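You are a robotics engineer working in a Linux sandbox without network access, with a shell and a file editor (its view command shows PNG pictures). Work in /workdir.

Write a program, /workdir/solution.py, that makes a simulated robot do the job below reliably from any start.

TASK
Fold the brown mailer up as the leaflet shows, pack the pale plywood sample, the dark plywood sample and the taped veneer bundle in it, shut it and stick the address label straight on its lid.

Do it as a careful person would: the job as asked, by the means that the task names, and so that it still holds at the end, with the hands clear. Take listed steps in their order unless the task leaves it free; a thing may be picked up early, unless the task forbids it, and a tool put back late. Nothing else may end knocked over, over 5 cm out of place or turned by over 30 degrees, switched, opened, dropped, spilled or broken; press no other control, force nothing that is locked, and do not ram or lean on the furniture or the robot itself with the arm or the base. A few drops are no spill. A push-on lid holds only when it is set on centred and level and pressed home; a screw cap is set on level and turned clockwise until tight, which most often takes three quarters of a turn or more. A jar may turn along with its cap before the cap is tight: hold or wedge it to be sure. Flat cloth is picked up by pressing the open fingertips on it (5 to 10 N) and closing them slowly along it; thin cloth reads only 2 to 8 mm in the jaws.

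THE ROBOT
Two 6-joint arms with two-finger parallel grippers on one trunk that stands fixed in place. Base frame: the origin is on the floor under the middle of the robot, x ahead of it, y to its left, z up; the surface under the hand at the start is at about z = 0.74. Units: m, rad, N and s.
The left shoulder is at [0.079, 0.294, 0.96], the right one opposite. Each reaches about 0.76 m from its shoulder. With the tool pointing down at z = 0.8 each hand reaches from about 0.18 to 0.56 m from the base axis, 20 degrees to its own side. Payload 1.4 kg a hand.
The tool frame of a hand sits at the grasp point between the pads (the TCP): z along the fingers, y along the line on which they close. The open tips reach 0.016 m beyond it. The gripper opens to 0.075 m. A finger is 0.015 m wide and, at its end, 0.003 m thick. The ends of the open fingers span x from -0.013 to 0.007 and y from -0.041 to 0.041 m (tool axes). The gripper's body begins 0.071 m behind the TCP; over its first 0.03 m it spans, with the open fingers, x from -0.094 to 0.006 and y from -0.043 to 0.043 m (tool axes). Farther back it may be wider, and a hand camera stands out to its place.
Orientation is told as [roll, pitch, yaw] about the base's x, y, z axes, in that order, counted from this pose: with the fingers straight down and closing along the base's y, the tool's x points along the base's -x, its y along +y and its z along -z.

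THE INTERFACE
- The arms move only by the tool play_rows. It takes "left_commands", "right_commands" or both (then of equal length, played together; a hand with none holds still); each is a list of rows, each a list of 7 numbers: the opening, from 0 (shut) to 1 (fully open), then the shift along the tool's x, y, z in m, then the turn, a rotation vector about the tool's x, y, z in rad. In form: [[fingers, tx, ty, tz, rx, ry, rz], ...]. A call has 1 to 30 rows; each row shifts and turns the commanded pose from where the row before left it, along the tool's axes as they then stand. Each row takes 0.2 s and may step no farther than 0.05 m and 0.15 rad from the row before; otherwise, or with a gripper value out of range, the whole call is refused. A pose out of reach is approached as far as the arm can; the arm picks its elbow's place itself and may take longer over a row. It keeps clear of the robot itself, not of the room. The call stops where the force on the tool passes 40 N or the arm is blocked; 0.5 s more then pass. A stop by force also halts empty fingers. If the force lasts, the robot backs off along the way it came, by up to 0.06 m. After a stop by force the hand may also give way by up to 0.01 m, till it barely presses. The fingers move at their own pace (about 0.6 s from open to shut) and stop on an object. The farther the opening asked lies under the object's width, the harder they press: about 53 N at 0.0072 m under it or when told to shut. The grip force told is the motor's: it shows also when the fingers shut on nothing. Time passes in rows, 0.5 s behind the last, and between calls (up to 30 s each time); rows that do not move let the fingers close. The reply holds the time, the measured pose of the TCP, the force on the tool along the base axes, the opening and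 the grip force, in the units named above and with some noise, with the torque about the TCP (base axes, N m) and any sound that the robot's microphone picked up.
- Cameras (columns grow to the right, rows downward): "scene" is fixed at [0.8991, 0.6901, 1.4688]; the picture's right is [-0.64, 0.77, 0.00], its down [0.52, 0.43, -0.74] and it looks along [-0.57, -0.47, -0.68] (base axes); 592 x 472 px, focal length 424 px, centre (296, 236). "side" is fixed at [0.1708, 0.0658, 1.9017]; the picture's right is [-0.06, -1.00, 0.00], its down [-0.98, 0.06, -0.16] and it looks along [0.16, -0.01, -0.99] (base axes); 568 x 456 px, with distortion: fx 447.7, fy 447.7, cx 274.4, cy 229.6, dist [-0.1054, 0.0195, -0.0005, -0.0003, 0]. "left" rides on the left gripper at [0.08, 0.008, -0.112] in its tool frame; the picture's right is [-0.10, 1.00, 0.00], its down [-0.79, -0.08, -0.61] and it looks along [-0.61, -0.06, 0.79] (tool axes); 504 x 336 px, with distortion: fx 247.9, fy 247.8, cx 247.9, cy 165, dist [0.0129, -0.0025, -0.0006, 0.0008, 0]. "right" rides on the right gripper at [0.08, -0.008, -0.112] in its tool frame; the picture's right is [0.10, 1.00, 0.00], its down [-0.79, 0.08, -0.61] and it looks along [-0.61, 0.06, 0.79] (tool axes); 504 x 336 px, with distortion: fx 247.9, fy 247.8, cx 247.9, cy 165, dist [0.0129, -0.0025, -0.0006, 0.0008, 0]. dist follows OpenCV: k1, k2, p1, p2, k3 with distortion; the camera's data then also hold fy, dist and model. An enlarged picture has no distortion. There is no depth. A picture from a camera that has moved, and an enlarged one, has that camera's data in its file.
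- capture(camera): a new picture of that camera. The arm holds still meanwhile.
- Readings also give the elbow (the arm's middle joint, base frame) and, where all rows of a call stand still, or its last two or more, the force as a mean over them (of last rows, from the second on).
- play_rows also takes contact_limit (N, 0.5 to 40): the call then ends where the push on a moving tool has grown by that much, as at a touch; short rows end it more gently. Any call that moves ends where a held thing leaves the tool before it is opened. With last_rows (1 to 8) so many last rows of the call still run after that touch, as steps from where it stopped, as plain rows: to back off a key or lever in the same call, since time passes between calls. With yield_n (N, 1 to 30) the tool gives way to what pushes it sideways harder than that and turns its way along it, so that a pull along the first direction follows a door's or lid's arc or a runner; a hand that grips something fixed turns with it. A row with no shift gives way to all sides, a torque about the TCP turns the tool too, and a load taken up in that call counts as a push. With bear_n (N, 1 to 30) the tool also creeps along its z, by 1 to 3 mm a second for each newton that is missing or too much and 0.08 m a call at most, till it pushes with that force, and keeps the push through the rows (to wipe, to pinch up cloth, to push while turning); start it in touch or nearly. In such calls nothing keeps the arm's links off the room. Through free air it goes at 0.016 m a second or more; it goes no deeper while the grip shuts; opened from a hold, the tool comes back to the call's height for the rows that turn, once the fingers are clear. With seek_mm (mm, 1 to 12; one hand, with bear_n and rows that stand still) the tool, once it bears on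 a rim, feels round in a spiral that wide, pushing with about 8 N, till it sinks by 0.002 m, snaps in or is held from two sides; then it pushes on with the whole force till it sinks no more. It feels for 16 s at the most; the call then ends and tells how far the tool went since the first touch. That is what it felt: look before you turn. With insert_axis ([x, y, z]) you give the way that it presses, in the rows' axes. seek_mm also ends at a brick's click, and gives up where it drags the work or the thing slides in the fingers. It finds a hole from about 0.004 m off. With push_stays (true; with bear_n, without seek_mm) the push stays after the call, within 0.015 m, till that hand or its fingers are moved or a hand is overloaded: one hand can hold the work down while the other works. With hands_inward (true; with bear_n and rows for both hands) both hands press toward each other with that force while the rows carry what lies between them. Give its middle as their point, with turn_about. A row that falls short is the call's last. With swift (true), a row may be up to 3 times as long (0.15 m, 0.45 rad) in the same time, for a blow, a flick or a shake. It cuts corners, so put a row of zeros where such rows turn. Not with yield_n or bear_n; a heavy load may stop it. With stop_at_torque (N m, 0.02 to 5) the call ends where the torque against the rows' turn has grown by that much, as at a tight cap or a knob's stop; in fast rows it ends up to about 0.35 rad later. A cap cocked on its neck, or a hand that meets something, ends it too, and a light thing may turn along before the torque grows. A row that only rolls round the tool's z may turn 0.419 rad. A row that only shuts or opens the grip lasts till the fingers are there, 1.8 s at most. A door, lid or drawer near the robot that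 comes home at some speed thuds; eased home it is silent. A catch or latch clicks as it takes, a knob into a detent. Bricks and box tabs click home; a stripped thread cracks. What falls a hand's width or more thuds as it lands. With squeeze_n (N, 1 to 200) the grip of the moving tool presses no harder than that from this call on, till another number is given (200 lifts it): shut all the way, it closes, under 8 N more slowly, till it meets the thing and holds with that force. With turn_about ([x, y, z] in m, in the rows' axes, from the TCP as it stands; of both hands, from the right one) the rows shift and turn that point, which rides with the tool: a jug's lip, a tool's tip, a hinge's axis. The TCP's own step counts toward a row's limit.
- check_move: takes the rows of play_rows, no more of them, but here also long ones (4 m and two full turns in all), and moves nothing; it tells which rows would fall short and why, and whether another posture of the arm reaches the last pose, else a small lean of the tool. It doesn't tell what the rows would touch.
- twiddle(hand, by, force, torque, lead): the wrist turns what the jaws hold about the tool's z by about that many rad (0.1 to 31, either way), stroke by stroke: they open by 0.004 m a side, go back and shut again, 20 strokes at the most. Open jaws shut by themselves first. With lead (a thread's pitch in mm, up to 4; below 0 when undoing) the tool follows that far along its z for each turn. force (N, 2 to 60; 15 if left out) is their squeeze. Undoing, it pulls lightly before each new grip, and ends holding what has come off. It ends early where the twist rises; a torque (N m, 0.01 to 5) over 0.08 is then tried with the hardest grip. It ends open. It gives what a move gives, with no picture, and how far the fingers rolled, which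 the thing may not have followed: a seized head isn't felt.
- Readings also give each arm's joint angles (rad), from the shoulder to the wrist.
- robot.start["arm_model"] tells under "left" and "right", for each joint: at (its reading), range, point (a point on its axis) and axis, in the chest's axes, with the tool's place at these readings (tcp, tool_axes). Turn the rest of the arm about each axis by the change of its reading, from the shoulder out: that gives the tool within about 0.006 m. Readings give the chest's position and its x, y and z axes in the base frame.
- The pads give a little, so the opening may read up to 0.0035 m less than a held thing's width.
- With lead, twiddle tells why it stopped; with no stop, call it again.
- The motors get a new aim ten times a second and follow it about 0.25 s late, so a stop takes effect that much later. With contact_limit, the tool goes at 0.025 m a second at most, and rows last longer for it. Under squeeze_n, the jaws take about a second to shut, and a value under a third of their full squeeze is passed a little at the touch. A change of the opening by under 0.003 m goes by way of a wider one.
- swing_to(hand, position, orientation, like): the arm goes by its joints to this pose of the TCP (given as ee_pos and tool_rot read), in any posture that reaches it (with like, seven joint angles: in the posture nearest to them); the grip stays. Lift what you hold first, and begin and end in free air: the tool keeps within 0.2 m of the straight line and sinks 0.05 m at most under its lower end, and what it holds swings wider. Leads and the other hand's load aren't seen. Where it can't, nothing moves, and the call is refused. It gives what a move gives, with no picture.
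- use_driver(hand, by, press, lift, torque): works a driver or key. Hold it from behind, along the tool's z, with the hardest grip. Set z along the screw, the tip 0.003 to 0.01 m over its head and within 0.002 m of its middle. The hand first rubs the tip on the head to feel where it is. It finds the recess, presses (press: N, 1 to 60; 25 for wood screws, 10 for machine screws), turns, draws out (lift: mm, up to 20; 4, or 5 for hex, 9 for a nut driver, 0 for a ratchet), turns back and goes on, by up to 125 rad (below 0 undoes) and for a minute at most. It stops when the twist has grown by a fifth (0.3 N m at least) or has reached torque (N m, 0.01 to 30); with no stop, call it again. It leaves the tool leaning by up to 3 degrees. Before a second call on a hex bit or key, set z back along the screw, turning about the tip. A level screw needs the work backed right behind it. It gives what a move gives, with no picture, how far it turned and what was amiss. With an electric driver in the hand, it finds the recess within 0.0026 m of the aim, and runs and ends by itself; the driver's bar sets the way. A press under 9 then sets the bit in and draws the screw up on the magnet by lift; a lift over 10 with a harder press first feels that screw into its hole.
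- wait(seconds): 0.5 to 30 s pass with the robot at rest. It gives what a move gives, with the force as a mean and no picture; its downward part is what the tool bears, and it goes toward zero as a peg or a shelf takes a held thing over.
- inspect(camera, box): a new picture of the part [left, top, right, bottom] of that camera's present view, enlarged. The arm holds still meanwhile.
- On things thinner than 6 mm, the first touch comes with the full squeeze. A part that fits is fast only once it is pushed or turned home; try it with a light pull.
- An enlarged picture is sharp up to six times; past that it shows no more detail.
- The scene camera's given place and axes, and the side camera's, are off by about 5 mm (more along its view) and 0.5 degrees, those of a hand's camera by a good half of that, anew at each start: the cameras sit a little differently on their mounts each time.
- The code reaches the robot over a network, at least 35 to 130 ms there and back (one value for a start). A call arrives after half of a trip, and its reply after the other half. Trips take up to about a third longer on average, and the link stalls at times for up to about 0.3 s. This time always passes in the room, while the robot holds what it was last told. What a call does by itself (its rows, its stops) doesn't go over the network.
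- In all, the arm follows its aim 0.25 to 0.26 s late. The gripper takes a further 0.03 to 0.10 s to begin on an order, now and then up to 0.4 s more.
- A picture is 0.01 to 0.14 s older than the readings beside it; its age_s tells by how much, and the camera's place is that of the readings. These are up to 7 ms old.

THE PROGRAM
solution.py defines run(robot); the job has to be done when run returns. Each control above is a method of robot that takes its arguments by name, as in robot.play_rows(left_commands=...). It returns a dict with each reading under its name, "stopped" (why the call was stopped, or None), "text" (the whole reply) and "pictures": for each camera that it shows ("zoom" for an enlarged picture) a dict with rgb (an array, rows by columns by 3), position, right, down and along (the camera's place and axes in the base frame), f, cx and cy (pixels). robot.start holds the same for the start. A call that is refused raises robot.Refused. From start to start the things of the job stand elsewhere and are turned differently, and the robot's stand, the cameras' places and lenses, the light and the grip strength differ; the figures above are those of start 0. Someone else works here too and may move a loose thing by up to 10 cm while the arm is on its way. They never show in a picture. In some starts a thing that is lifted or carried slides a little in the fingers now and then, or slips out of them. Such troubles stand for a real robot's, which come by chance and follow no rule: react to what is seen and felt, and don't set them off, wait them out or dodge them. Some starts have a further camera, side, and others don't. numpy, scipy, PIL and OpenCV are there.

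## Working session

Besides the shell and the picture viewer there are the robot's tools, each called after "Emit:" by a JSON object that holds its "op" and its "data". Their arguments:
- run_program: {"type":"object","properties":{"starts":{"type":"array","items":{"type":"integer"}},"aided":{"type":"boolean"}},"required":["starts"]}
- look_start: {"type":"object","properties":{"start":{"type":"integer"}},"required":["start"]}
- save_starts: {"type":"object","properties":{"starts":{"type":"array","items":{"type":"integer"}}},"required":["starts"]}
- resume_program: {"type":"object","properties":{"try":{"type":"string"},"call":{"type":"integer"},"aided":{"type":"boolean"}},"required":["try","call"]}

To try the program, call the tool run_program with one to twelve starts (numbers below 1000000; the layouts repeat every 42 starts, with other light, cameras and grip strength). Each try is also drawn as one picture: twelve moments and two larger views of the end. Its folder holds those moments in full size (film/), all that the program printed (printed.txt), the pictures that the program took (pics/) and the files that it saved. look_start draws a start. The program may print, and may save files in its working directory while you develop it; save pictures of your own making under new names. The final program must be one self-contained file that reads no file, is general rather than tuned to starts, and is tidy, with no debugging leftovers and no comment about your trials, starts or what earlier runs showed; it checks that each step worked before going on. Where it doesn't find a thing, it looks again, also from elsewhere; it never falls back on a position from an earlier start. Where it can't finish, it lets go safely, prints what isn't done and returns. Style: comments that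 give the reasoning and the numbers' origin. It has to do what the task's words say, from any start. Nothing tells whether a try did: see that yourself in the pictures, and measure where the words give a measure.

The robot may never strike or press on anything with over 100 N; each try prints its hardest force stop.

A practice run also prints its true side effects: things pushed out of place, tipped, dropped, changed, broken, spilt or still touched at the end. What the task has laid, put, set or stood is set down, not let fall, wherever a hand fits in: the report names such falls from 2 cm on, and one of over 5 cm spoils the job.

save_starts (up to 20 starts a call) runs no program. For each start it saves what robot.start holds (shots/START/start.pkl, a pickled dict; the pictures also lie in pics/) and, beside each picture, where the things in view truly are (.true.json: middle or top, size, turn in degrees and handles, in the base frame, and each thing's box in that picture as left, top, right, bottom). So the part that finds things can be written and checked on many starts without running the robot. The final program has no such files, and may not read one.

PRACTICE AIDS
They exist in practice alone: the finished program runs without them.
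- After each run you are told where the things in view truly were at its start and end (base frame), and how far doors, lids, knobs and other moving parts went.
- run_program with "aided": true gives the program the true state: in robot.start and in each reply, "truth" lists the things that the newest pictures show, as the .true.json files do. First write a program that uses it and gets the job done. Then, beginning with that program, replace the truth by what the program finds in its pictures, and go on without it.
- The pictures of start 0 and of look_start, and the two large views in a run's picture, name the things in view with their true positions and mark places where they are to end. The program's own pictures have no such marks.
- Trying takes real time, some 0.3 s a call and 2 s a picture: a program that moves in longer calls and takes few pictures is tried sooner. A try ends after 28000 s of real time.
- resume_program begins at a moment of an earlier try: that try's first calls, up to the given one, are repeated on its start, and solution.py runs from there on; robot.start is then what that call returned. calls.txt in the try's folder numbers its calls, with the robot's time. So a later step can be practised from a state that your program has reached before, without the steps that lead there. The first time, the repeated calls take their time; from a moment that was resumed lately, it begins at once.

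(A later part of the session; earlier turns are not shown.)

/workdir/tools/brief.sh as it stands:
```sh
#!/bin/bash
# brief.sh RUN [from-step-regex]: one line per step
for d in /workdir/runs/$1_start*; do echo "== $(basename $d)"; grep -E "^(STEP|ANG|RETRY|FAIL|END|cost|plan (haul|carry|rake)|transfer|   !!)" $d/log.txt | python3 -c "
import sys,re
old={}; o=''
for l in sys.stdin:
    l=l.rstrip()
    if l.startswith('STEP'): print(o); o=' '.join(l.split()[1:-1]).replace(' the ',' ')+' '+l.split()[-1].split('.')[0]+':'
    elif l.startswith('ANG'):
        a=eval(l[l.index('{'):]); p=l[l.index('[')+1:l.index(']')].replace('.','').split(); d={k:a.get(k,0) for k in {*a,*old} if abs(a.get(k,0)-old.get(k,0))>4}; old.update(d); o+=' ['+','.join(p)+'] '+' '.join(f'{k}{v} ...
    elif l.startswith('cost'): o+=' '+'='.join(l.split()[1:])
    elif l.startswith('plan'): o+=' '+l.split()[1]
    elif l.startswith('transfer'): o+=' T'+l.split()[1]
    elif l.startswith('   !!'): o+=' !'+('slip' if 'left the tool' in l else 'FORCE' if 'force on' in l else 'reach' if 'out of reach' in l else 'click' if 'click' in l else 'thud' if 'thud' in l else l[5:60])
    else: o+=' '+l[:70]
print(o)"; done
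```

Emit:
{"op": "run_program", "data": {"starts": [5,9,13,37,40,2,3,18], "aided": true}}

```text
start 5: the program crashed; ended at 228 s after 121 calls; force stops 0; side effects: none; picture: runs/063_start5/film.png
truly, at the start (base frame, m): brown mailer middle [0.513, 0.09, 0.741], turned 146.0 degrees; pale plywood sample middle [0.33, 0.344, 0.749], turned 159.0 degrees; brown mailer inside top [0.511, 0.086, 0.743], turned 146.0 degrees; dark plywood sample middle [0.494, 0.38, 0.749], turned 36.0 degrees; taped veneer bundle middle [0.368, -0.365, 0.749], turned -10.0 degrees; address label middle [0.641, -0.166, 0.815], turned -98.0 degrees; brown mailer right inner wall middle [0.345, 0.205, 0.741], turned to 0.0 degrees (shut 90.0, open 0.0); brown mailer right wall top middle [0.373, 0.185, 0.741], turned to 0.0 degrees (shut 90.0, open 0.0); brown mailer right outer wall middle [0.402, 0.166, 0.741], turned to 0.0 degrees (shut 90.0, open 0.0); brown mailer right back ear middle [0.356, 0.086, 0.741], turned to 0.0 degrees (shut 90.0, open 0.0); brown mailer right front ear middle [0.46, 0.237, 0.741], turned to -0.0 degrees (shut 90.0, open 0.0); brown mailer right lid wing middle [0.313, 0.002, 0.741], turned to 0.0 degrees (shut 90.0, open 0.0); brown mailer tuck flap middle [0.36, -0.135, 0.741], turned to -0.0 degrees (shut 90.0, open 0.0); brown mailer lid middle [0.409, -0.063, 0.741], turned to -0.0 degrees (shut 90.0, open 0.0); brown mailer back wall middle [0.461, 0.013, 0.741], turned to -0.0 degrees (shut 90.0, open 0.0); brown mailer front wall middle [0.566, 0.166, 0.741], turned to 0.0 degrees (shut 90.0, open 0.0)
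truly, at the end (base frame, m): brown mailer middle [0.329, 0.091, 0.742], turned -132.0 degrees; pale plywood sample middle [0.38, 0.47, 0.749], turned -180.0 degrees; brown mailer inside top [0.332, 0.088, 0.743], turned -132.0 degrees; dark plywood sample middle [0.494, 0.38, 0.749], turned 36.0 degrees; taped veneer bundle middle [0.368, -0.365, 0.749], turned -10.0 degrees; address label middle [0.641, -0.166, 0.815], turned -98.0 degrees; brown mailer right front ear middle [0.192, 0.044, 0.771], turned to -7.3 degrees (shut 90.0, open 0.0); brown mailer right inner wall middle [0.192, -0.06, 0.742], turned to -0.0 degrees (shut 90.0, open 0.0); brown mailer right wall top middle [0.215, -0.035, 0.742], turned to 0.3 degrees (shut 90.0, open 0.0); brown mailer right outer wall middle [0.238, -0.009, 0.742], turned to -0.0 degrees (shut 90.0, open 0.0); brown mailer left front ear middle [0.363, 0.232, 0.771], turned to -7.3 degrees (shut 90.0, open 0.0); brown mailer front wall middle [0.28, 0.136, 0.772], turned to 80.3 degrees (shut 90.0, open 0.0); brown mailer right back ear middle [0.311, -0.065, 0.742], turned to 0.1 degrees (shut 90.0, open 0.0); brown mailer left outer wall middle [0.42, 0.19, 0.742], turned to 0.1 degrees (shut 90.0, open 0.0); brown mailer left wall top middle [0.443, 0.216, 0.742], turned to 0.0 degrees (shut 90.0, open 0.0); brown mailer left inner wall middle [0.466, 0.242, 0.742], turned to 0.0 degrees (shut 90.0, open 0.0)
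truly, parts that move: brown mailer right inner wall turns from 90 (shut) to 0 (open) degrees: 0 at the start, 0 to 0 on the way, -0 at the end; brown mailer right wall top turns from 90 (shut) to 0 (open) degrees: 0 at the start, 0 to 0.4 on the way, 0.3 at the end; brown mailer right outer wall turns from 90 (shut) to 0 (open) degrees: 0 at the start, -0.2 to 0.3 on the way, -0 at the end; brown mailer right back ear turns from 90 (shut) to 0 (open) degrees: 0 at the start, 0 to 0.1 on the way, 0.1 at the end; brown mailer right front ear turns from 90 (shut) to 0 (open) degrees: -0 at the start, -19.1 to 10.1 on the way, -7.3 at the end; brown mailer right lid wing turns from 90 (shut) to 0 (open) degrees: 0 at the start, 0 to 0 on the way, 0 at the end; brown mailer tuck flap turns from 90 (shut) to 0 (open) degrees: -0 at the start, -0 to -0 on the way, 0 at the end; brown mailer lid turns from 90 (shut) to 0 (open) degrees: -0 at the start, -0 to -0 on the way, 0 at the end
Traceback (most recent call last):
  File "solution.py", line 1201, in run
    try: perform(b,op,parts,good); park(b)
         ~~~~~~~^^^^^^^^^^^^^^^^^
  File "solution.py", line 1158, in perform
    if cost<good or moves==4 or op is label or not restage(b,op,parts,good,cost): break
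                                                   ~~~~~~~^^^^^^^^^^^^^^^^^^^^^^
  File "solution.py", line 1153, in restage
    if len(way)>1: park(b); slide(b,way)
                            ~~~~~^^^^^^^
  File "solution.py", line 947, in slide
    if next(step)<12: return next(step,None)
                             ~~~~^^^^^^^^^^^
  File "solution.py", line 856, in carry
    b.go({h:[b.into(g.but(g=0),p) for p in P]},v=15,w=.07,tag='carry',tries=0); b.set(*P[-1]); b.grip(h,g.g,squeeze_n=200); b.go({h:above},v=20,tag='up')
    ~~~~^^^^^^^^^^^^^^^^^^^^^^^^^^^^^^^^^^^^^^^^^^^^^^^^^^^^^^^^^^^^^^^^^^^^^^
  File "solution.py", line 131, in go
    try: s.play(seq,tag,**k)
         ~~~~~~^^^^^^^^^^^^^
  File "solution.py", line 193, in play
    if not all(norm(s.arm[h].F)>3 for h in T): raise Short('short')
                                               ^^^^^^^^^^^^^^^^^^^^
<run_path>.Short: short

During handling of the above exception, another exception occurred:

Traceback (most recent call last):
  File "solution.py", line 1202, in run
    except Short as e: log('RETRY',e); retreat(b)
                                       ~~~~~~~^^^
  File "solution.py", line 1119, in retreat
    b.held={}; park(b)
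               ~~~~^^^
  File "solution.py", line 648, in park
    if np.abs(b.arm[h].q-WATCH).max()>.001: travel(b,h,WATCH,75)
                                            ~~~~~~^^^^^^^^^^^^^^
  File "solution.py", line 542, in travel
    b.joints({h:way},o)
    ~~~~~~~~^^^^^^^^^^^
  File "solution.py", line 153, in joints
    if n: s.play({h:v+v[-1:]*(n-len(v)) for h,v in seq.items() if v},tag)
          ~~~~~~^^^^^^^^^^^^^^^^^^^^^^^^^^^^^^^^^^^^^^^^^^^^^^^^^^^^^^^^^
  File "solution.py", line 193, in play
    if not all(norm(s.arm[h].F)>3 for h in T): raise Short('short')
                                               ^^^^^^^^^^^^^^^^^^^^
<run_path>.Short: short

start 9: the program ran to its end; ended at 1400 s after 740 calls; force stops 0; side effects: none; picture: runs/063_start9/film.png
truly, at the start (base frame, m): brown mailer middle [0.363, 0.085, 0.741], turned -106.0 degrees; pale plywood sample middle [0.385, 0.454, 0.749], turned -71.0 degrees; brown mailer inside top [0.367, 0.084, 0.743], turned -106.0 degrees; dark plywood sample middle [0.55, 0.417, 0.749], turned 68.0 degrees; taped veneer bundle middle [0.307, -0.278, 0.749], turned -157.0 degrees; address label middle [0.565, -0.176, 0.815], turned -102.0 degrees; brown mailer right wall top middle [0.317, -0.078, 0.741], turned to 0.0 degrees (shut 90.0, open 0.0); brown mailer right inner wall middle [0.308, -0.112, 0.741], turned to 0.0 degrees (shut 90.0, open 0.0); brown mailer right outer wall middle [0.327, -0.045, 0.741], turned to 0.0 degrees (shut 90.0, open 0.0); brown mailer right front ear middle [0.24, -0.013, 0.741], turned to -0.0 degrees (shut 90.0, open 0.0); brown mailer left front ear middle [0.309, 0.232, 0.741], turned to -0.0 degrees (shut 90.0, open 0.0); brown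 mailer front wall middle [0.273, 0.11, 0.741], turned to 0.0 degrees (shut 90.0, open 0.0); brown mailer right back ear middle [0.417, -0.062, 0.741], turned to 0.0 degrees (shut 90.0, open 0.0); brown mailer left outer wall middle [0.399, 0.215, 0.741], turned to 0.0 degrees (shut 90.0, open 0.0); brown mailer left wall top middle [0.408, 0.249, 0.741], turned to 0.0 degrees (shut 90.0, open 0.0); brown mailer left inner wall middle [0.417, 0.282, 0.741], turned to 0.0 degrees (shut 90.0, open 0.0)
truly, at the end (base frame, m): brown mailer middle [0.435, 0.055, 0.741], turned -101.0 degrees; pale plywood sample middle [0.429, 0.022, 0.752], turned -10.0 degrees; brown mailer inside top [0.439, 0.054, 0.743], turned -101.0 degrees; dark plywood sample middle [0.432, 0.087, 0.752], turned -11.0 degrees; taped veneer bundle middle [0.432, 0.013, 0.77], turned 173.0 degrees; address label middle [0.43, 0.032, 0.814], turned -100.0 degrees; brown mailer left wall top middle [0.454, 0.153, 0.805], turned to 82.7 degrees (shut 90.0, open 0.0); brown mailer left front ear middle [0.42, 0.159, 0.773], turned to 89.5 degrees (shut 90.0, open 0.0); brown mailer left lid wing middle [0.456, 0.139, 0.788], turned to 102.9 degrees (shut 90.0, open 0.0); brown mailer tuck flap middle [0.381, 0.065, 0.79], turned to 87.9 degrees (shut 90.0, open 0.0); brown mailer left outer wall middle [0.455, 0.156, 0.773], turned to 89.6 degrees (shut 90.0, open 0.0); brown mailer left inner wall middle [0.453, 0.149, 0.774], turned to 96.6 degrees (shut 90.0, open 0.0); brown mailer front wall middle [0.374, 0.066, 0.773], turned to 88.2 degrees (shut 90.0, open 0.0); brown mailer right wall top middle [0.416, -0.044, 0.805], turned to 85.9 degrees (shut 90.0, open 0.0); brown mailer lid middle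 [0.443, 0.053, 0.811], turned to 89.6 degrees (shut 90.0, open 0.0); brown mailer right front ear middle [0.382, -0.037, 0.773], turned to 89.5 degrees (shut 90.0, open 0.0)
truly, parts that move: brown mailer right wall top turns from 90 (shut) to 0 (open) degrees: 0 at the start, -0.9 to 89.2 on the way, 85.9 at the end; brown mailer right inner wall turns from 90 (shut) to 0 (open) degrees: 0 at the start, -0.8 to 110.5 on the way, 93.4 at the end; brown mailer right outer wall turns from 90 (shut) to 0 (open) degrees: 0 at the start, -0.8 to 90.5 on the way, 89.5 at the end; brown mailer right front ear turns from 90 (shut) to 0 (open) degrees: -0 at the start, -22.1 to 143.5 on the way, 89.5 at the end; brown mailer left front ear turns from 90 (shut) to 0 (open) degrees: -0 at the start, -22.1 to 144.2 on the way, 89.5 at the end; brown mailer front wall turns from 90 (shut) to 0 (open) degrees: 0 at the start, 0 to 144.3 on the way, 88.2 at the end; brown mailer right back ear turns from 90 (shut) to 0 (open) degrees: 0 at the start, 0 to 150.5 on the way, 89.7 at the end; brown mailer left outer wall turns from 90 (shut) to 0 (open) degrees: 0 at the start, 0 to 90.4 on the way, 89.6 at the end

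start 13: the program ran to its end; ended at 1175 s after 632 calls; force stops 0; side effects: none; picture: runs/063_start13/film.png
truly, at the start (base frame, m): brown mailer middle [0.28, -0.018, 0.741], turned -83.0 degrees; pale plywood sample middle [0.406, 0.333, 0.749], turned -50.0 degrees; brown mailer inside top [0.284, -0.017, 0.743], turned -83.0 degrees; dark plywood sample middle [0.543, 0.229, 0.749], turned 99.0 degrees; taped veneer bundle middle [0.294, -0.392, 0.749], turned -75.0 degrees; address label middle [0.451, -0.303, 0.815], turned -112.0 degrees; brown mailer right inner wall middle [0.304, -0.22, 0.741], turned to 0.0 degrees (shut 90.0, open 0.0); brown mailer left back ear middle [0.356, 0.12, 0.741], turned to 0.0 degrees (shut 90.0, open 0.0); brown mailer right wall top middle [0.3, -0.186, 0.741], turned to 0.0 degrees (shut 90.0, open 0.0); brown mailer left outer wall middle [0.264, 0.116, 0.741], turned to 0.0 degrees (shut 90.0, open 0.0); brown mailer right outer wall middle [0.296, -0.152, 0.741], turned to 0.0 degrees (shut 90.0, open 0.0); brown mailer left wall top middle [0.26, 0.151, 0.741], turned to 0.0 degrees (shut 90.0, open 0.0); brown mailer right back ear middle [0.386, -0.133, 0.741], turned to 0.0 degrees (shut 90.0, open 0.0); brown mailer left inner wall middle [0.256, 0.185, 0.741], turned to 0.0 degrees (shut 90.0, open 0.0); brown mailer back wall middle [0.373, -0.007, 0.741], turned to -0.0 degrees (shut 90.0, open 0.0); brown mailer left lid wing middle [0.451, 0.119, 0.741], turned to 0.0 degrees (shut 90.0, open 0.0)
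truly, at the end (base frame, m): brown mailer middle [0.415, 0.144, 0.741], turned -136.0 degrees; pale plywood sample middle [0.377, 0.446, 0.749], turned -1.0 degrees; brown mailer inside top [0.417, 0.141, 0.743], turned -136.0 degrees; dark plywood sample middle [0.378, 0.562, 0.749], turned 120.0 degrees; address label middle [0.451, -0.303, 0.815], turned -112.0 degrees; brown mailer tuck flap middle [0.476, 0.079, 0.95], turned to -0.0 degrees (shut 90.0, open 0.0); brown mailer front wall middle [0.371, 0.189, 0.773], turned to 87.9 degrees (shut 90.0, open 0.0); brown mailer right lid wing middle [0.389, 0.045, 0.868], turned to 103.3 degrees (shut 90.0, open 0.0); brown mailer right inner wall middle [0.335, 0.068, 0.805], turned to 61.9 degrees (shut 90.0, open 0.0); brown mailer right front ear middle [0.316, 0.099, 0.773], turned to 85.4 degrees (shut 90.0, open 0.0); brown mailer lid middle [0.468, 0.088, 0.863], turned to -1.6 degrees (shut 90.0, open 0.0); brown mailer left wall top middle [0.487, 0.213, 0.805], turned to 81.2 degrees (shut 90.0, open 0.0); brown mailer left front ear middle [0.463, 0.238, 0.773], turned to 89.5 degrees (shut 90.0, open 0.0); brown mailer right wall top middle [0.312, 0.047, 0.795], turned to 52.4 degrees (shut 90.0, open 0.0); label feeder middle [0.486, -0.317, 0.777], turned -112.0 degrees; brown mailer left inner wall middle [0.484, 0.21, 0.775], turned to 98.1 degrees (shut 90.0, open 0.0)
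truly, parts that move: brown mailer right inner wall turns from 90 (shut) to 0 (open) degrees: 0 at the start, -0.4 to 112.1 on the way, 61.9 at the end; brown mailer left back ear turns from 90 (shut) to 0 (open) degrees: 0 at the start, 0 to 149.2 on the way, 89.9 at the end; brown mailer right wall top turns from 90 (shut) to 0 (open) degrees: 0 at the start, -0.6 to 98.4 on the way, 52.4 at the end; brown mailer left outer wall turns from 90 (shut) to 0 (open) degrees: 0 at the start, 0 to 90.4 on the way, 89.6 at the end; brown mailer right outer wall turns from 90 (shut) to 0 (open) degrees: 0 at the start, 0 to 92.1 on the way, 52.1 at the end; brown mailer left wall top turns from 90 (shut) to 0 (open) degrees: 0 at the start, 0 to 98.4 on the way, 81.2 at the end; brown mailer right back ear turns from 90 (shut) to 0 (open) degrees: 0 at the start, -0.5 to 148.5 on the way, 86 at the end; brown mailer left inner wall turns from 90 (shut) to 0 (open) degrees: 0 at the start, 0 to 109.3 on the way, 98.1 at the end

start 37: the program ran to its end; ended at 1172 s after 678 calls; force stops 0; side effects: none; picture: runs/063_start37/film.png
truly, at the start (base frame, m): brown mailer middle [0.433, 0.022, 0.741], turned -87.0 degrees; pale plywood sample middle [0.467, 0.347, 0.749], turned -161.0 degrees; brown mailer inside top [0.437, 0.022, 0.743], turned -87.0 degrees; dark plywood sample middle [0.479, 0.536, 0.749], turned 110.0 degrees; taped veneer bundle middle [0.36, -0.363, 0.749], turned -102.0 degrees; address label middle [0.64, -0.236, 0.815], turned -53.0 degrees; brown mailer right inner wall middle [0.444, -0.182, 0.741], turned to 0.0 degrees (shut 90.0, open 0.0); brown mailer right wall top middle [0.442, -0.148, 0.741], turned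 to 0.0 degrees (shut 90.0, open 0.0); brown mailer left inner wall middle [0.422, 0.226, 0.741], turned to 0.0 degrees (shut 90.0, open 0.0); brown mailer right front ear middle [0.348, -0.11, 0.741], turned to -0.0 degrees (shut 90.0, open 0.0); brown mailer right outer wall middle [0.44, -0.113, 0.741], turned to 0.0 degrees (shut 90.0, open 0.0); brown mailer left wall top middle [0.424, 0.192, 0.741], turned to 0.0 degrees (shut 90.0, open 0.0)
truly, at the end (base frame, m): brown mailer middle [0.423, 0.061, 0.741], turned -74.0 degrees; pale plywood sample middle [0.417, 0.1, 0.77], turned -164.0 degrees; brown mailer inside top [0.427, 0.062, 0.743], turned -74.0 degrees; dark plywood sample middle [0.408, 0.095, 0.752], turned 17.0 degrees; taped veneer bundle middle [0.43, 0.026, 0.752], turned -165.0 degrees; address label middle [0.421, 0.041, 0.803], turned -71.0 degrees; brown mailer left wall top middle [0.395, 0.157, 0.805], turned to 80.1 degrees (shut 90.0, open 0.0); brown mailer left front ear middle [0.362, 0.147, 0.773], turned to 89.5 degrees (shut 90.0, open 0.0); brown mailer left outer wall middle [0.394, 0.16, 0.773], turned to 89.6 degrees (shut 90.0, open 0.0); brown mailer left inner wall middle [0.396, 0.153, 0.775], turned to 99.1 degrees (shut 90.0, open 0.0); brown mailer left lid wing middle [0.404, 0.148, 0.779], turned to 96.4 degrees (shut 90.0, open 0.0); brown mailer left back ear middle [0.43, 0.167, 0.774], turned to 89.5 degrees (shut 90.0, open 0.0); brown mailer lid middle [0.429, 0.063, 0.802], turned to 96.6 degrees (shut 90.0, open 0.0); brown mailer front wall middle [0.363, 0.043, 0.773], turned to 87.9 degrees (shut 90.0, open 0.0); brown mailer tuck flap middle [0.369, 0.045, 0.772], turned to 82.3 degrees (shut 90.0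, open 0.0); brown mailer right wall top middle [0.451, -0.036, 0.805], turned to 80.8 degrees (shut 90.0, open 0.0)
truly, parts that move: brown mailer right inner wall turns from 90 (shut) to 0 (open) degrees: 0 at the start, -0.9 to 109.8 on the way, 98.5 at the end; brown mailer right wall top turns from 90 (shut) to 0 (open) degrees: 0 at the start, -0.9 to 98.3 on the way, 80.8 at the end; brown mailer left inner wall turns from 90 (shut) to 0 (open) degrees: 0 at the start, -0.2 to 107.9 on the way, 99.1 at the end; brown mailer right front ear turns from 90 (shut) to 0 (open) degrees: -0 at the start, -8 to 139.1 on the way, 89.5 at the end; brown mailer right outer wall turns from 90 (shut) to 0 (open) degrees: 0 at the start, -0.1 to 90.4 on the way, 89.6 at the end; brown mailer left wall top turns from 90 (shut) to 0 (open) degrees: 0 at the start, -0.1 to 92.5 on the way, 80.1 at the end; brown mailer left outer wall turns from 90 (shut) to 0 (open) degrees: 0 at the start, -1.4 to 90.6 on the way, 89.6 at the end; brown mailer left front ear turns from 90 (shut) to 0 (open) degrees: -0 at the start, -19.9 to 144.1 on the way, 89.5 at the end

start 40: the program ran to its end; ended at 1043 s after 536 calls; force stops 0; side effects: none; picture: runs/063_start40/film.png
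truly, at the start (base frame, m): brown mailer middle [0.327, 0.081, 0.741], turned -78.0 degrees; pale plywood sample middle [0.358, 0.541, 0.749], turned 92.0 degrees; brown mailer inside top [0.331, 0.082, 0.743], turned -78.0 degrees; dark plywood sample middle [0.473, 0.36, 0.749], turned 101.0 degrees; taped veneer bundle middle [0.621, -0.062, 0.749], turned 174.0 degrees; address label middle [0.385, -0.252, 0.815], turned -86.0 degrees; brown mailer left wall top middle [0.291, 0.247, 0.741], turned to 0.0 degrees (shut 90.0, open 0.0); brown mailer left outer wall middle [0.298, 0.213, 0.741], turned to 0.0 degrees (shut 90.0, open 0.0); brown mailer left inner wall middle [0.284, 0.281, 0.741], turned to 0.0 degrees (shut 90.0, open 0.0); brown mailer left back ear middle [0.39, 0.225, 0.741], turned to 0.0 degrees (shut 90.0, open 0.0); label feeder middle [0.422, -0.249, 0.777], turned -86.0 degrees; brown mailer left front ear middle [0.21, 0.187, 0.741], turned to -0.0 degrees (shut 90.0, open 0.0); brown mailer left lid wing middle [0.484, 0.233, 0.741], turned to 0.0 degrees (shut 90.0, open 0.0); brown mailer back wall middle [0.418, 0.101, 0.741], turned to -0.0 degrees (shut 90.0, open 0.0); brown mailer front wall middle [0.236, 0.062, 0.741], turned to 0.0 degrees (shut 90.0, open 0.0); brown mailer lid middle [0.507, 0.12, 0.741], turned to -0.0 degrees (shut 90.0, open 0.0)
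truly, at the end (base frame, m): brown mailer middle [0.408, 0.266, 0.783], turned -109.0 degrees; pale plywood sample middle [0.28, 0.564, 0.749], turned 0.0 degrees; brown mailer inside top [0.412, 0.265, 0.781], turned -109.0 degrees; dark plywood sample middle [0.435, 0.579, 0.749], turned 120.0 degrees; taped veneer bundle middle [0.377, -0.443, 0.749], turned 178.0 degrees; address label middle [0.385, -0.252, 0.815], turned -86.0 degrees; brown mailer front wall middle [0.38, 0.276, 0.85], turned to 79.4 degrees (shut 90.0, open 0.0); brown mailer right front ear middle [0.369, 0.172, 0.835], turned to 85.5 degrees (shut 90.0, open 0.0); brown mailer left front ear middle [0.436, 0.373, 0.836], turned to 68.4 degrees (shut 90.0, open 0.0); brown mailer right outer wall middle [0.38, 0.141, 0.798], turned to 40.8 degrees (shut 90.0, open 0.0); brown mailer right wall top middle [0.387, 0.113, 0.816], turned to 29.4 degrees (shut 90.0, open 0.0); brown mailer right inner wall middle [0.404, 0.094, 0.84], turned to -1.4 degrees (shut 90.0, open 0.0); label feeder middle [0.422, -0.249, 0.777], turned -86.0 degrees; brown mailer left outer wall middle [0.459, 0.389, 0.792], turned to 23.8 degrees (shut 90.0, open 0.0); brown mailer right back ear middle [0.447, 0.146, 0.769], turned to 87.0 degrees (shut 90.0, open 0.0); brown mailer left wall top middle [0.478, 0.416, 0.803], turned to 0.8 degrees (shut 90.0, open 0.0)
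truly, parts that move: brown mailer left wall top turns from 90 (shut) to 0 (open) degrees: 0 at the start, 0 to 8.2 on the way, 0.8 at the end; brown mailer left outer wall turns from 90 (shut) to 0 (open) degrees: 0 at the start, -0.1 to 60.4 on the way, 23.8 at the end; brown mailer left inner wall turns from 90 (shut) to 0 (open) degrees: 0 at the start, 0 to 7.5 on the way, 0.9 at the end; brown mailer left back ear turns from 90 (shut) to 0 (open) degrees: 0 at the start, 0 to 149.5 on the way, 88.1 at the end; brown mailer left front ear turns from 90 (shut) to 0 (open) degrees: -0 at the start, -11.3 to 137.4 on the way, 68.4 at the end; brown mailer left lid wing turns from 90 (shut) to 0 (open) degrees: 0 at the start, 0 to 1.4 on the way, 1.4 at the end; brown mailer back wall turns from 90 (shut) to 0 (open) degrees: -0 at the start, -0.2 to 89.6 on the way, 42.8 at the end; brown mailer front wall turns from 90 (shut) to 0 (open) degrees: 0 at the start, 0 to 140.3 on the way, 79.4 at the end

start 2: the program ran to its end; ended at 954 s after 534 calls; force stops 0; side effects: none; picture: runs/063_start2/film.png
truly, at the start (base frame, m): brown mailer middle [0.379, 0.147, 0.741], turned -125.0 degrees; pale plywood sample middle [0.293, 0.505, 0.749], turned -111.0 degrees; brown mailer inside top [0.382, 0.145, 0.743], turned -125.0 degrees; dark plywood sample middle [0.538, 0.403, 0.749], turned -56.0 degrees; taped veneer bundle middle [0.368, -0.26, 0.749], turned -161.0 degrees; address label middle [0.535, -0.213, 0.815], turned -81.0 degrees; brown mailer front wall middle [0.302, 0.2, 0.741], turned to 0.0 degrees (shut 90.0, open 0.0); brown mailer left front ear middle [0.376, 0.304, 0.741], turned to -0.0 degrees (shut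 90.0, open 0.0); brown mailer left outer wall middle [0.456, 0.258, 0.741], turned to 0.0 degrees (shut 90.0, open 0.0); brown mailer right front ear middle [0.231, 0.095, 0.741], turned to -0.0 degrees (shut 90.0, open 0.0); brown mailer left wall top middle [0.475, 0.287, 0.741], turned to 0.0 degrees (shut 90.0, open 0.0); brown mailer back wall middle [0.455, 0.094, 0.741], turned to -0.0 degrees (shut 90.0, open 0.0); brown mailer right outer wall middle [0.302, 0.036, 0.741], turned to 0.0 degrees (shut 90.0, open 0.0); brown mailer left inner wall middle [0.495, 0.315, 0.741], turned to 0.0 degrees (shut 90.0, open 0.0); brown mailer left back ear middle [0.527, 0.199, 0.741], turned to 0.0 degrees (shut 90.0, open 0.0); brown mailer right wall top middle [0.282, 0.007, 0.741], turned to 0.0 degrees (shut 90.0, open 0.0)
truly, at the end (base frame, m): brown mailer middle [0.415, 0.086, 0.741], turned -106.0 degrees; pale plywood sample middle [0.293, 0.505, 0.749], turned -111.0 degrees; brown mailer inside top [0.419, 0.085, 0.743], turned -106.0 degrees; dark plywood sample middle [0.412, 0.506, 0.749], turned -1.0 degrees; taped veneer bundle middle [0.368, -0.26, 0.749], turned -161.0 degrees; address label middle [0.535, -0.213, 0.815], turned -81.0 degrees; brown mailer left wall top middle [0.443, 0.183, 0.805], turned to 80.8 degrees (shut 90.0, open 0.0); brown mailer left front ear middle [0.409, 0.192, 0.773], turned to 89.5 degrees (shut 90.0, open 0.0); brown mailer tuck flap middle [0.497, 0.062, 0.951], turned to -0.0 degrees (shut 90.0, open 0.0); brown mailer left lid wing middle [0.52, 0.176, 0.865], turned to 0.2 degrees (shut 90.0, open 0.0); brown mailer front wall middle [0.354, 0.104, 0.773], turned to 87.2 degrees (shut 90.0, open 0.0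); brown mailer left inner wall middle [0.442, 0.179, 0.775], turned to 98.5 degrees (shut 90.0, open 0.0); brown mailer left outer wall middle [0.444, 0.186, 0.773], turned to 89.6 degrees (shut 90.0, open 0.0); brown mailer right lid wing middle [0.455, -0.046, 0.865], turned to -0.1 degrees (shut 90.0, open 0.0); brown mailer right wall top middle [0.374, -0.051, 0.794], turned to 30.2 degrees (shut 90.0, open 0.0); brown mailer right inner wall middle [0.382, -0.025, 0.812], turned to 70.1 degrees (shut 90.0, open 0.0)
truly, parts that move: brown mailer front wall turns from 90 (shut) to 0 (open) degrees: 0 at the start, 0 to 143 on the way, 87.2 at the end; brown mailer left front ear turns from 90 (shut) to 0 (open) degrees: -0 at the start, -16.7 to 144.8 on the way, 89.5 at the end; brown mailer left outer wall turns from 90 (shut) to 0 (open) degrees: 0 at the start, -2.1 to 90.4 on the way, 89.6 at the end; brown mailer right front ear turns from 90 (shut) to 0 (open) degrees: -0 at the start, -18.5 to 142.4 on the way, 84.7 at the end; brown mailer left wall top turns from 90 (shut) to 0 (open) degrees: 0 at the start, -1.2 to 98.3 on the way, 80.8 at the end; brown mailer back wall turns from 90 (shut) to 0 (open) degrees: -0 at the start, -0.2 to 89.4 on the way, 83.7 at the end; brown mailer right outer wall turns from 90 (shut) to 0 (open) degrees: 0 at the start, -1.7 to 91.8 on the way, 51.2 at the end; brown mailer left inner wall turns from 90 (shut) to 0 (open) degrees: 0 at the start, -0.8 to 109.4 on the way, 98.5 at the end

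start 3: the program ran to its end; ended at 904 s after 514 calls; force stops 0; side effects: none; picture: runs/063_start3/film.png
truly, at the start (base frame, m): brown mailer middle [0.421, 0.058, 0.741], turned -110.0 degrees; pale plywood sample middle [0.432, 0.393, 0.749], turned 18.0 degrees; brown mailer inside top [0.425, 0.057, 0.743], turned -110.0 degrees; dark plywood sample middle [0.627, 0.249, 0.749], turned -138.0 degrees; taped veneer bundle middle [0.456, -0.226, 0.749], turned -31.0 degrees; address label middle [0.426, -0.408, 0.815], turned -64.0 degrees; brown mailer right inner wall middle [0.352, -0.134, 0.741], turned to 0.0 degrees (shut 90.0, open 0.0); brown mailer right wall top middle [0.364, -0.102, 0.741], turned to 0.0 degrees (shut 90.0, open 0.0); brown mailer right outer wall middle [0.376, -0.069, 0.741], turned to 0.0 degrees (shut 90.0, open 0.0); brown mailer right front ear middle [0.292, -0.031, 0.741], turned to -0.0 degrees (shut 90.0, open 0.0); brown mailer front wall middle [0.333, 0.089, 0.741], turned to 0.0 degrees (shut 90.0, open 0.0); brown mailer left front ear middle [0.377, 0.209, 0.741], turned to -0.0 degrees (shut 90.0, open 0.0); brown mailer right back ear middle [0.464, -0.092, 0.741], turned to 0.0 degrees (shut 90.0, open 0.0); brown mailer left outer wall middle [0.466, 0.186, 0.741], turned to 0.0 degrees (shut 90.0, open 0.0); brown mailer left wall top middle [0.478, 0.218, 0.741], turned to 0.0 degrees (shut 90.0, open 0.0); brown mailer left inner wall middle [0.489, 0.251, 0.741], turned to 0.0 degrees (shut 90.0, open 0.0)
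truly, at the end (base frame, m): brown mailer middle [0.443, 0.094, 0.741], turned -106.0 degrees; pale plywood sample middle [0.432, 0.393, 0.749], turned 18.0 degrees; brown mailer inside top [0.447, 0.092, 0.743], turned -106.0 degrees; dark plywood sample middle [0.339, 0.489, 0.749], turned -178.0 degrees; taped veneer bundle middle [0.325, -0.486, 0.749], turned 0.0 degrees; brown mailer left wall top middle [0.47, 0.19, 0.805], turned to 81.3 degrees (shut 90.0, open 0.0); brown mailer left front ear middle [0.436, 0.2, 0.773], turned to 89.5 degrees (shut 90.0, open 0.0); brown mailer front wall middle [0.382, 0.111, 0.773], turned to 86.9 degrees (shut 90.0, open 0.0); brown mailer tuck flap middle [0.526, 0.07, 0.951], turned to -0.0 degrees (shut 90.0, open 0.0); brown mailer left lid wing middle [0.547, 0.184, 0.865], turned to 0.3 degrees (shut 90.0, open 0.0); brown mailer left inner wall middle [0.469, 0.186, 0.775], turned to 98.0 degrees (shut 90.0, open 0.0); brown mailer left outer wall middle [0.471, 0.193, 0.773], turned to 89.6 degrees (shut 90.0, open 0.0); label feeder middle [0.46, -0.391, 0.777], turned -64.0 degrees; brown mailer right inner wall middle [0.409, -0.029, 0.826], turned to 2.4 degrees (shut 90.0, open 0.0); brown mailer lid middle [0.516, 0.073, 0.864], turned to -0.5 degrees (shut 90.0, open 0.0); brown mailer right wall top middle [0.405, -0.042, 0.794], turned to 59.2 degrees (shut 90.0, open 0.0)
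truly, parts that move: brown mailer right inner wall turns from 90 (shut) to 0 (open) degrees: 0 at the start, -0.8 to 12.4 on the way, 2.4 at the end; brown mailer right wall top turns from 90 (shut) to 0 (open) degrees: 0 at the start, -0.9 to 100.4 on the way, 59.2 at the end; brown mailer right outer wall turns from 90 (shut) to 0 (open) degrees: 0 at the start, 0 to 91 on the way, 73 at the end; brown mailer right front ear turns from 90 (shut) to 0 (open) degrees: -0 at the start, -21.4 to 144.3 on the way, 87.5 at the end; brown mailer front wall turns from 90 (shut) to 0 (open) degrees: 0 at the start, 0 to 144.1 on the way, 86.9 at the end; brown mailer left front ear turns from 90 (shut) to 0 (open) degrees: -0 at the start, -21.4 to 140.1 on the way, 89.5 at the end; brown mailer right back ear turns from 90 (shut) to 0 (open) degrees: 0 at the start, -0.5 to 145.5 on the way, 86.6 at the end; brown mailer left outer wall turns from 90 (shut) to 0 (open) degrees: 0 at the start, 0 to 90.4 on the way, 89.6 at the end

start 18: the program ran to its end; ended at 970 s after 564 calls; force stops 0; side effects: none; picture: runs/063_start18/film.png
truly, at the start (base frame, m): brown mailer middle [0.462, 0.066, 0.741], turned -137.0 degrees; pale plywood sample middle [0.341, 0.29, 0.749], turned 161.0 degrees; brown mailer inside top [0.465, 0.063, 0.743], turned -137.0 degrees; dark plywood sample middle [0.512, 0.419, 0.749], turned 102.0 degrees; taped veneer bundle middle [0.358, -0.394, 0.749], turned 90.0 degrees; address label middle [0.45, -0.347, 0.815], turned -86.0 degrees; brown mailer right inner wall middle [0.312, -0.073, 0.741], turned to 0.0 degrees (shut 90.0, open 0.0); brown mailer right front ear middle [0.306, 0.046, 0.741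], turned to -0.0 degrees (shut 90.0, open 0.0); brown mailer right wall top middle [0.338, -0.05, 0.741], turned to 0.0 degrees (shut 90.0, open 0.0); brown mailer front wall middle [0.399, 0.134, 0.741], turned to 0.0 degrees (shut 90.0, open 0.0); brown mailer right outer wall middle [0.363, -0.026, 0.741], turned to 0.0 degrees (shut 90.0, open 0.0); brown mailer right back ear middle [0.431, -0.088, 0.741], turned to 0.0 degrees (shut 90.0, open 0.0); brown mailer right lid wing middle [0.504, -0.149, 0.741], turned to 0.0 degrees (shut 90.0, open 0.0); brown mailer left front ear middle [0.493, 0.22, 0.741], turned to -0.0 degrees (shut 90.0, open 0.0); brown mailer back wall middle [0.526, -0.003, 0.741], turned to -0.0 degrees (shut 90.0, open 0.0); label feeder middle [0.488, -0.344, 0.777], turned -86.0 degrees
truly, at the end (base frame, m): brown mailer middle [0.428, 0.083, 0.741], turned -106.0 degrees; pale plywood sample middle [0.38, 0.448, 0.749], turned 179.0 degrees; brown mailer inside top [0.431, 0.082, 0.743], turned -106.0 degrees; dark plywood sample middle [0.386, 0.568, 0.749], turned -180.0 degrees; taped veneer bundle middle [0.358, -0.394, 0.749], turned 90.0 degrees; address label middle [0.45, -0.347, 0.815], turned -86.0 degrees; brown mailer left wall top middle [0.456, 0.18, 0.805], turned to 80.8 degrees (shut 90.0, open 0.0); brown mailer left front ear middle [0.422, 0.19, 0.773], turned to 89.5 degrees (shut 90.0, open 0.0); brown mailer front wall middle [0.367, 0.101, 0.773], turned to 86.9 degrees (shut 90.0, open 0.0); brown mailer left lid wing middle [0.533, 0.173, 0.865], turned to 0.1 degrees (shut 90.0, open 0.0); brown mailer tuck flap middle [0.511, 0.059, 0.951], turned to -0.0 degrees (shut 90.0, open 0.0); brown mailer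 left inner wall middle [0.455, 0.176, 0.775], turned to 98.5 degrees (shut 90.0, open 0.0); brown mailer left outer wall middle [0.457, 0.183, 0.773], turned to 89.6 degrees (shut 90.0, open 0.0); brown mailer right lid wing middle [0.468, -0.049, 0.864], turned to -0.7 degrees (shut 90.0, open 0.0); brown mailer right wall top middle [0.388, -0.051, 0.795], turned to 60.9 degrees (shut 90.0, open 0.0); label feeder middle [0.488, -0.344, 0.777], turned -86.0 degrees
truly, parts that move: brown mailer right inner wall turns from 90 (shut) to 0 (open) degrees: 0 at the start, -4 to 64.7 on the way, 37.7 at the end; brown mailer right front ear turns from 90 (shut) to 0 (open) degrees: -0 at the start, -24.9 to 152.7 on the way, 89.3 at the end; brown mailer right wall top turns from 90 (shut) to 0 (open) degrees: 0 at the start, -0.9 to 105.5 on the way, 60.9 at the end; brown mailer front wall turns from 90 (shut) to 0 (open) degrees: 0 at the start, 0 to 145.3 on the way, 86.9 at the end; brown mailer right outer wall turns from 90 (shut) to 0 (open) degrees: 0 at the start, -0.7 to 91.4 on the way, 55.1 at the end; brown mailer right back ear turns from 90 (shut) to 0 (open) degrees: 0 at the start, 0 to 148.4 on the way, 87.7 at the end; brown mailer right lid wing turns from 90 (shut) to 0 (open) degrees: 0 at the start, -0.7 to 0.2 on the way, -0.7 at the end; brown mailer left front ear turns from 90 (shut) to 0 (open) degrees: -0 at the start, -24.9 to 147 on the way, 89.5 at the end
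```

```bash
cd /workdir; tools/brief.sh 063 | sed -E 's/\[[-0-9,]+\]//g; s/(r|l)(fe|be)(8[0-9]|90) ?//g' | awk '/^==/{print; next} {n=split($0,a," "); if ($0 ~ /RETRY|!|roll|wing|shut|label|FAIL|END/) print}' | cut -c1-150
```

```text
== 063_start13
roll sides in 772: low=6.2 !click  bw84 liw98 low90 lwt81
roll sides in 838: row=inf carry   row=2.8  row77 rwt66
roll sides in 923: row=3.4  riw39 row56
roll sides in 982: row=3.7 !slip  riw106 row90
fold wings 1052: rlw=1.2  fw91 rlw16 rwt71
fold wings 1109: rlw=1.5  riw62 rlw103 row52 rwt52 FAIL roll the sides in [1, 1, 1, 2, 1, 1, 1, 1, 1, 1, 3, 2]  
== 063_start18
roll sides in 688: low=7.8 carry   low=2.4 !click  bw84 liw99 low90 lwt81
roll sides in 765: row=inf carry   row=4.6  row78 rwt53
roll sides in 850: row=2.5  row68 rwt61
roll sides in 906: row=2.5  riw38 row55 FAIL roll the sides in [1, 1, 1, 1, 1, 1, 1, 1, 1, 1, 3]  
== 063_start2
roll sides in 670: low=4.2 !click  bw84 liw99 low90 lwt81
roll sides in 732: row=inf carry   row=4.8  riw65 row46 rwt51
roll sides in 818: row=2.4 !slip  rwt30
roll sides in 885: row=2.3 !slip  riw70 row51 FAIL roll the sides in [1, 1, 1, 1, 1, 1, 1, 1, 1, 1, 3]  
== 063_start3
roll sides in 583: low=3.5 !click  bw84 liw98 low90 lwt81
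roll sides in 643: row=inf Tsecond Tfirst carry   row=2.8  row75 rwt55
roll sides in 783: row=2.3  rwt77
roll sides in 839: row=2.5   FAIL roll the sides in [1, 1, 1, 1, 1, 1, 1, 1, 1, 1, 3]  
== 063_start37
crease front wall 52: fw=6.6 Tthird haul !slip !slip RETRY ear slips  
roll sides in 674: low=9.4 carry   row=2.3 !click  bw84 riw98 row90 rwt81
roll sides in 749: low=5.2 !click  liw99 low90 lwt80
fold wings 800: llw=2.9  llw103
fold wings 853: rlw=3.2  rlw103
shut lid 1027: l=3.7  l96 tf82
stick label 1082: label=0   END None [2, 1, 1, 1, 1, 1, 1, 1, 1, 1, 1, 1, 1, 1, 1, 1, 1, 1, 1]  
== 063_start40
roll sides in 785: low=inf carry   low=inf Tfirst Tfirst carry   row=1.8  bw53 row52 rwt55
roll sides in 927: row=2.4 !slip  bw43 lfe68 row41 rwt29 tilt42
roll sides in 1018: low=inf RETRY the arms find no way   FAIL roll the sides in [1, 1, 1, 1, 1, 1, 1, 1, 1, 3]  
== 063_start5
fold back ears 164: rbe=8.6 Tthird carry   lbe=inf carry !reach RETRY short !reach !reach !reach
== 063_start9
raise front wall 187: fw=14.6 Tfirst haul !slip RETRY ear slips  
roll sides in 870: low=6.4 !click  bw84 liw97 low90 lwt83
roll sides in 934: row=inf carry   row=2.3 !click  riw93 row90 rwt86
fold wings 1015: llw=1.7  llw103
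fold wings 1075: rlw=2.3  rlw102
shut lid 1268: l=3.7  l88 tf90
stick label 1319: label=0   END None [1, 2, 1, 1, 1, 1, 1, 1, 1, 1, 1, 1, 1, 1, 1, 1, 1, 1, 1]  
```

```bash
cd /workdir; r(){ echo "--- $1 #$2"; awk -v k=$2 '/plan roll/{n++} n==k{print} n==k&&/^ROLLED/{exit}' runs/063_start$1/log.txt | grep -vE "^(anchor|grab|erect|roll-[34]|LIGHT|OPEN|ease|DWELT|slide|up )" | sed -E 's/^([a-z0-9-]+) [0-9.]+ /\1 /; s/box\[[^]]*\][-0-9]+\/0 ?//' | awk '{if($1==p&&NF<12)next; p=$1; print}' | cut -c1-125; }; r 3 1; r 3 2; r 18 2; r 2 2
```

```text
--- 3 #1
plan roll l 3.5 left [-97.5 -12.   80. ] [ 0.   0.5 -0.9] [ 0.  -0.9 -0.5] hold rbe/132,98/-50/1
handle R[103 27 36] d[2 -3 -2] F[0 0 11] o2 
roll-2 L[-113 -14 114] d[2 -2 -1] F[-3 2 -1] lfe=88 low=83
roll-1 L[-91 -14 117] d[2 -2 1] F[-2 0 0] o20 liw=8 low=90 lwt=9
roll0 L[-83 -11 98] d[0 1 2] F[-3 0 5] o38 lbe=90 liw=13 lwt=24
roll1 L[-76 -11 84] d[0 1 2] F[-1 3 3] o44 lwt=51
roll2 L[-78 -13 66] d[-4 -1 -5] F[-1 2 2] o43 liw=10 lwt=88
roll3 L[-79 -13 62] d[-3 -1 0] F[2 0 5] o35 liw=17 lwt=92
roll4 L[-80 -13 55] d[-4 -1 2] F[0 0 4] o31 liw=32 lwt=96
roll5 L[-82 -11 46] d[-3 1 2] F[1 0 3] o28 liw=48 lwt=98
roll6 L[-82 -8 28] d[-2 4 3] F[1 -2 3] o26 liw=64
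roll7 L[-84 -8 27] d[3 4 5] F[2 -4 8] o22 
roll8 L[-86 -8 27] d[5 4 5] F[3 -4 6] o22 
shut L[-91 -8 27] d[3 4 7] F[1 -2 5] o8 R[103 27 36] d[2 -2 -2] F[0 1 11] o2 liw=109 lwt=71
SHUT 0 [89.9, 71.4, 108.7] 90.4 85.9 8.3
   !! heard: click, click
SLID 1 [89.7, 81.0, 99.3] 90.4 85.9 9.6
ROLLED 1 [89.6, 81.1, 98.2] 90.4 85.9 24.2
--- 3 #2
plan roll r 2.8 right [97.5  0.  80. ] [ 0.   0.3 -0.9] [ 0.  -0.9 -0.3] hold fw/-32,98/40/-1
handle L[-31 -63 38] d[1 0 0] F[-2 0 14] o2 
roll-2 R[114 -1 115] d[-1 -1 -1] F[2 0 0] rfe=89 row=83
roll-1 R[94 -2 116] d[0 -2 0] F[2 -1 2] o20 riw=8 row=90 rwt=9
roll0 R[81 2 104] d[-2 2 8] F[7 -2 9] o38 rbe=92 rfe=93 rwt=27
roll1 R[71 5 105] d[-5 5 22] F[11 -3 15] o42 rbe=97 rfe=109 riw=4 rwt=34
roll2 R[66 5 99] d[-8 5 28] F[9 -4 19] o40 riw=2 rwt=44
roll2 R[66 5 98] d[-8 5 28] F[10 -4 20] o40 rwt=46
roll3 R[66 5 91] d[-9 5 28] F[8 -5 22] o35 rwt=54
roll3 R[65 5 91] d[-10 5 29] F[8 -5 23] o35 rwt=56
roll4 R[65 6 83] d[-11 6 29] F[4 -3 23] o31 rfe=106 rwt=70
roll5 R[67 8 75] d[-12 8 31] F[1 -3 21] o29 rbe=92 rfe=95 rwt=80
roll5 R[68 8 75] d[-11 8 31] F[0 -3 22] o26 rfe=90
roll6 R[68 8 68] d[-12 8 43] F[1 -5 26] o26 rwt=85
roll6 R[68 8 68] d[-11 8 43] F[0 -4 26] o26 rwt=87
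roll7 R[77 7 66] d[-10 7 44] F[0 -5 27] o20 rbe=90 rwt=90
roll8 R[80 7 67] d[-11 8 45] F[-1 -5 25] o13 
shut L[-33 -61 38] d[-1 2 0] F[-2 -1 14] o2 R[85 7 66] d[-9 7 46] F[3 -4 17] rbe=93
SHUT 0 [90.4, 91.6, 1.5] 83.6 87.6 0.0
SLID 0 [90.5, 94.8, 1.5] 83.6 87.6 0.0
ROLLED 0 [75.2, 69.3, 2.8] 83.6 87.7 24.1
--- 18 #2
plan roll r 4.6 right [97.5  0.  80. ] [ 0.   0.3 -0.9] [ 0.  -0.9 -0.3] hold fw/-62,98/30/-1
handle L[-64 -64 35] d[-2 0 -3] F[-1 -2 12] o2 
roll-2 R[115 -1 115] d[0 -1 -1] F[1 -2 0] row=82
roll-1 R[92 -2 116] d[-1 -2 1] F[3 -1 1] o20 riw=8 row=90 rwt=9
roll0 R[82 0 102] d[-2 0 7] F[6 -2 7] o38 rbe=92 rfe=94 riw=10 rwt=24
roll1 R[72 4 103] d[-4 4 21] F[10 -3 13] o42 rbe=100 rfe=118 riw=6 rwt=32
roll2 R[66 4 98] d[-8 4 28] F[9 -3 19] o44 rfe=122 rwt=41
roll3 R[67 5 89] d[-8 5 27] F[8 -5 22] o36 rwt=50
roll3 R[67 5 89] d[-8 5 27] F[8 -5 22] o34 riw=4
roll4 R[66 6 82] d[-10 6 28] F[6 -4 22] o32 rfe=117 rwt=63
roll5 R[68 7 75] d[-10 7 31] F[3 -5 21] o30 rbe=95 rfe=105 rwt=74
roll5 R[70 7 75] d[-9 7 31] F[1 -4 22] o27 rbe=93 rfe=98
roll6 R[71 7 68] d[-8 7 43] F[1 -4 27] o26 rfe=91 rwt=82
roll7 R[77 7 67] d[-10 7 45] F[0 -4 26] o18 rwt=88
roll8 R[82 6 66] d[-9 8 45] F[1 -4 24] o13 
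shut L[-66 -62 35] d[-5 2 -3] F[-1 -3 13] o2 R[87 6 66] d[-7 6 46] F[3 -4 19] riw=1 rwt=89
SHUT 0 [90.5, 89.4, 1.3] 83.6 87.1 0.0
SLID 0 [90.5, 91.1, 1.3] 83.6 87.1 0.0
ROLLED 0 [78.0, 63.8, 2.6] 83.6 87.2 23.5
--- 2 #2
plan roll r 4.8 right [97.5  0.  80. ] [ 0.   0.3 -0.9] [ 0.  -0.9 -0.3] hold fw/-62,98/30/-1
handle L[-60 -64 38] d[2 -1 0] F[0 -2 13] o2 
roll-2 R[116 -1 113] d[1 -1 -3] F[2 -1 1] rfe=89 row=82
roll-1 R[93 -2 116] d[-1 -2 0] F[3 -1 2] o20 riw=8 row=90 rwt=9
roll0 R[81 -1 103] d[-2 -1 8] F[8 -2 8] o38 rbe=91 rfe=92 riw=10 rwt=24
roll1 R[69 4 103] d[-7 4 21] F[9 -2 13] o43 rbe=106 rfe=117 riw=7 rwt=31
roll2 R[66 5 95] d[-8 5 25] F[2 0 7] o45 rbe=104 riw=10 rwt=37
roll2 R[79 5 67] d[5 5 -3] F[0 1 6] o41 rbe=88 rfe=89 row=83 rwt=88
roll3 R[74 3 66] d[-1 3 4] F[1 0 9] o35 rbe=95 riw=15 row=87 rwt=86
roll4 R[80 1 45] d[5 1 -9] F[-1 1 5] o34 rbe=90 riw=64 rwt=89
roll4 R[82 -2 42] d[6 -2 -12] F[-1 0 3] o32 riw=70
roll5 R[84 -3 38] d[6 -3 -6] F[-2 2 2] o29 riw=75 row=89
roll6 R[83 -4 24] d[3 -4 0] F[-2 0 3] o25 riw=77
roll7 R[85 -4 23] d[-2 -4 1] F[0 -1 4] o21 rwt=87
roll8 R[88 -5 23] d[-4 -3 2] F[-4 0 3] o19 riw=86 rwt=82
shut L[-62 -62 38] d[0 2 0] F[-1 0 13] o2 R[91 -4 25] d[-2 -3 5] F[-3 -1 -1] o8 riw=111 rwt=69
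SHUT 0 [90.0, 68.9, 111.2] 83.5 86.8 8.4
SLID 0 [90.0, 69.1, 110.9] 83.5 86.8 8.4
press R[103 -3 68] d[5 -3 2] F[-1 0 23] rbe=83 riw=66 row=48
PRESSED 0 [46.6, 51.9, 67.1] 83.5 87.0 0.1
ROLLED 0 [46.5, 51.4, 65.0] 83.5 87.0 0.1
```

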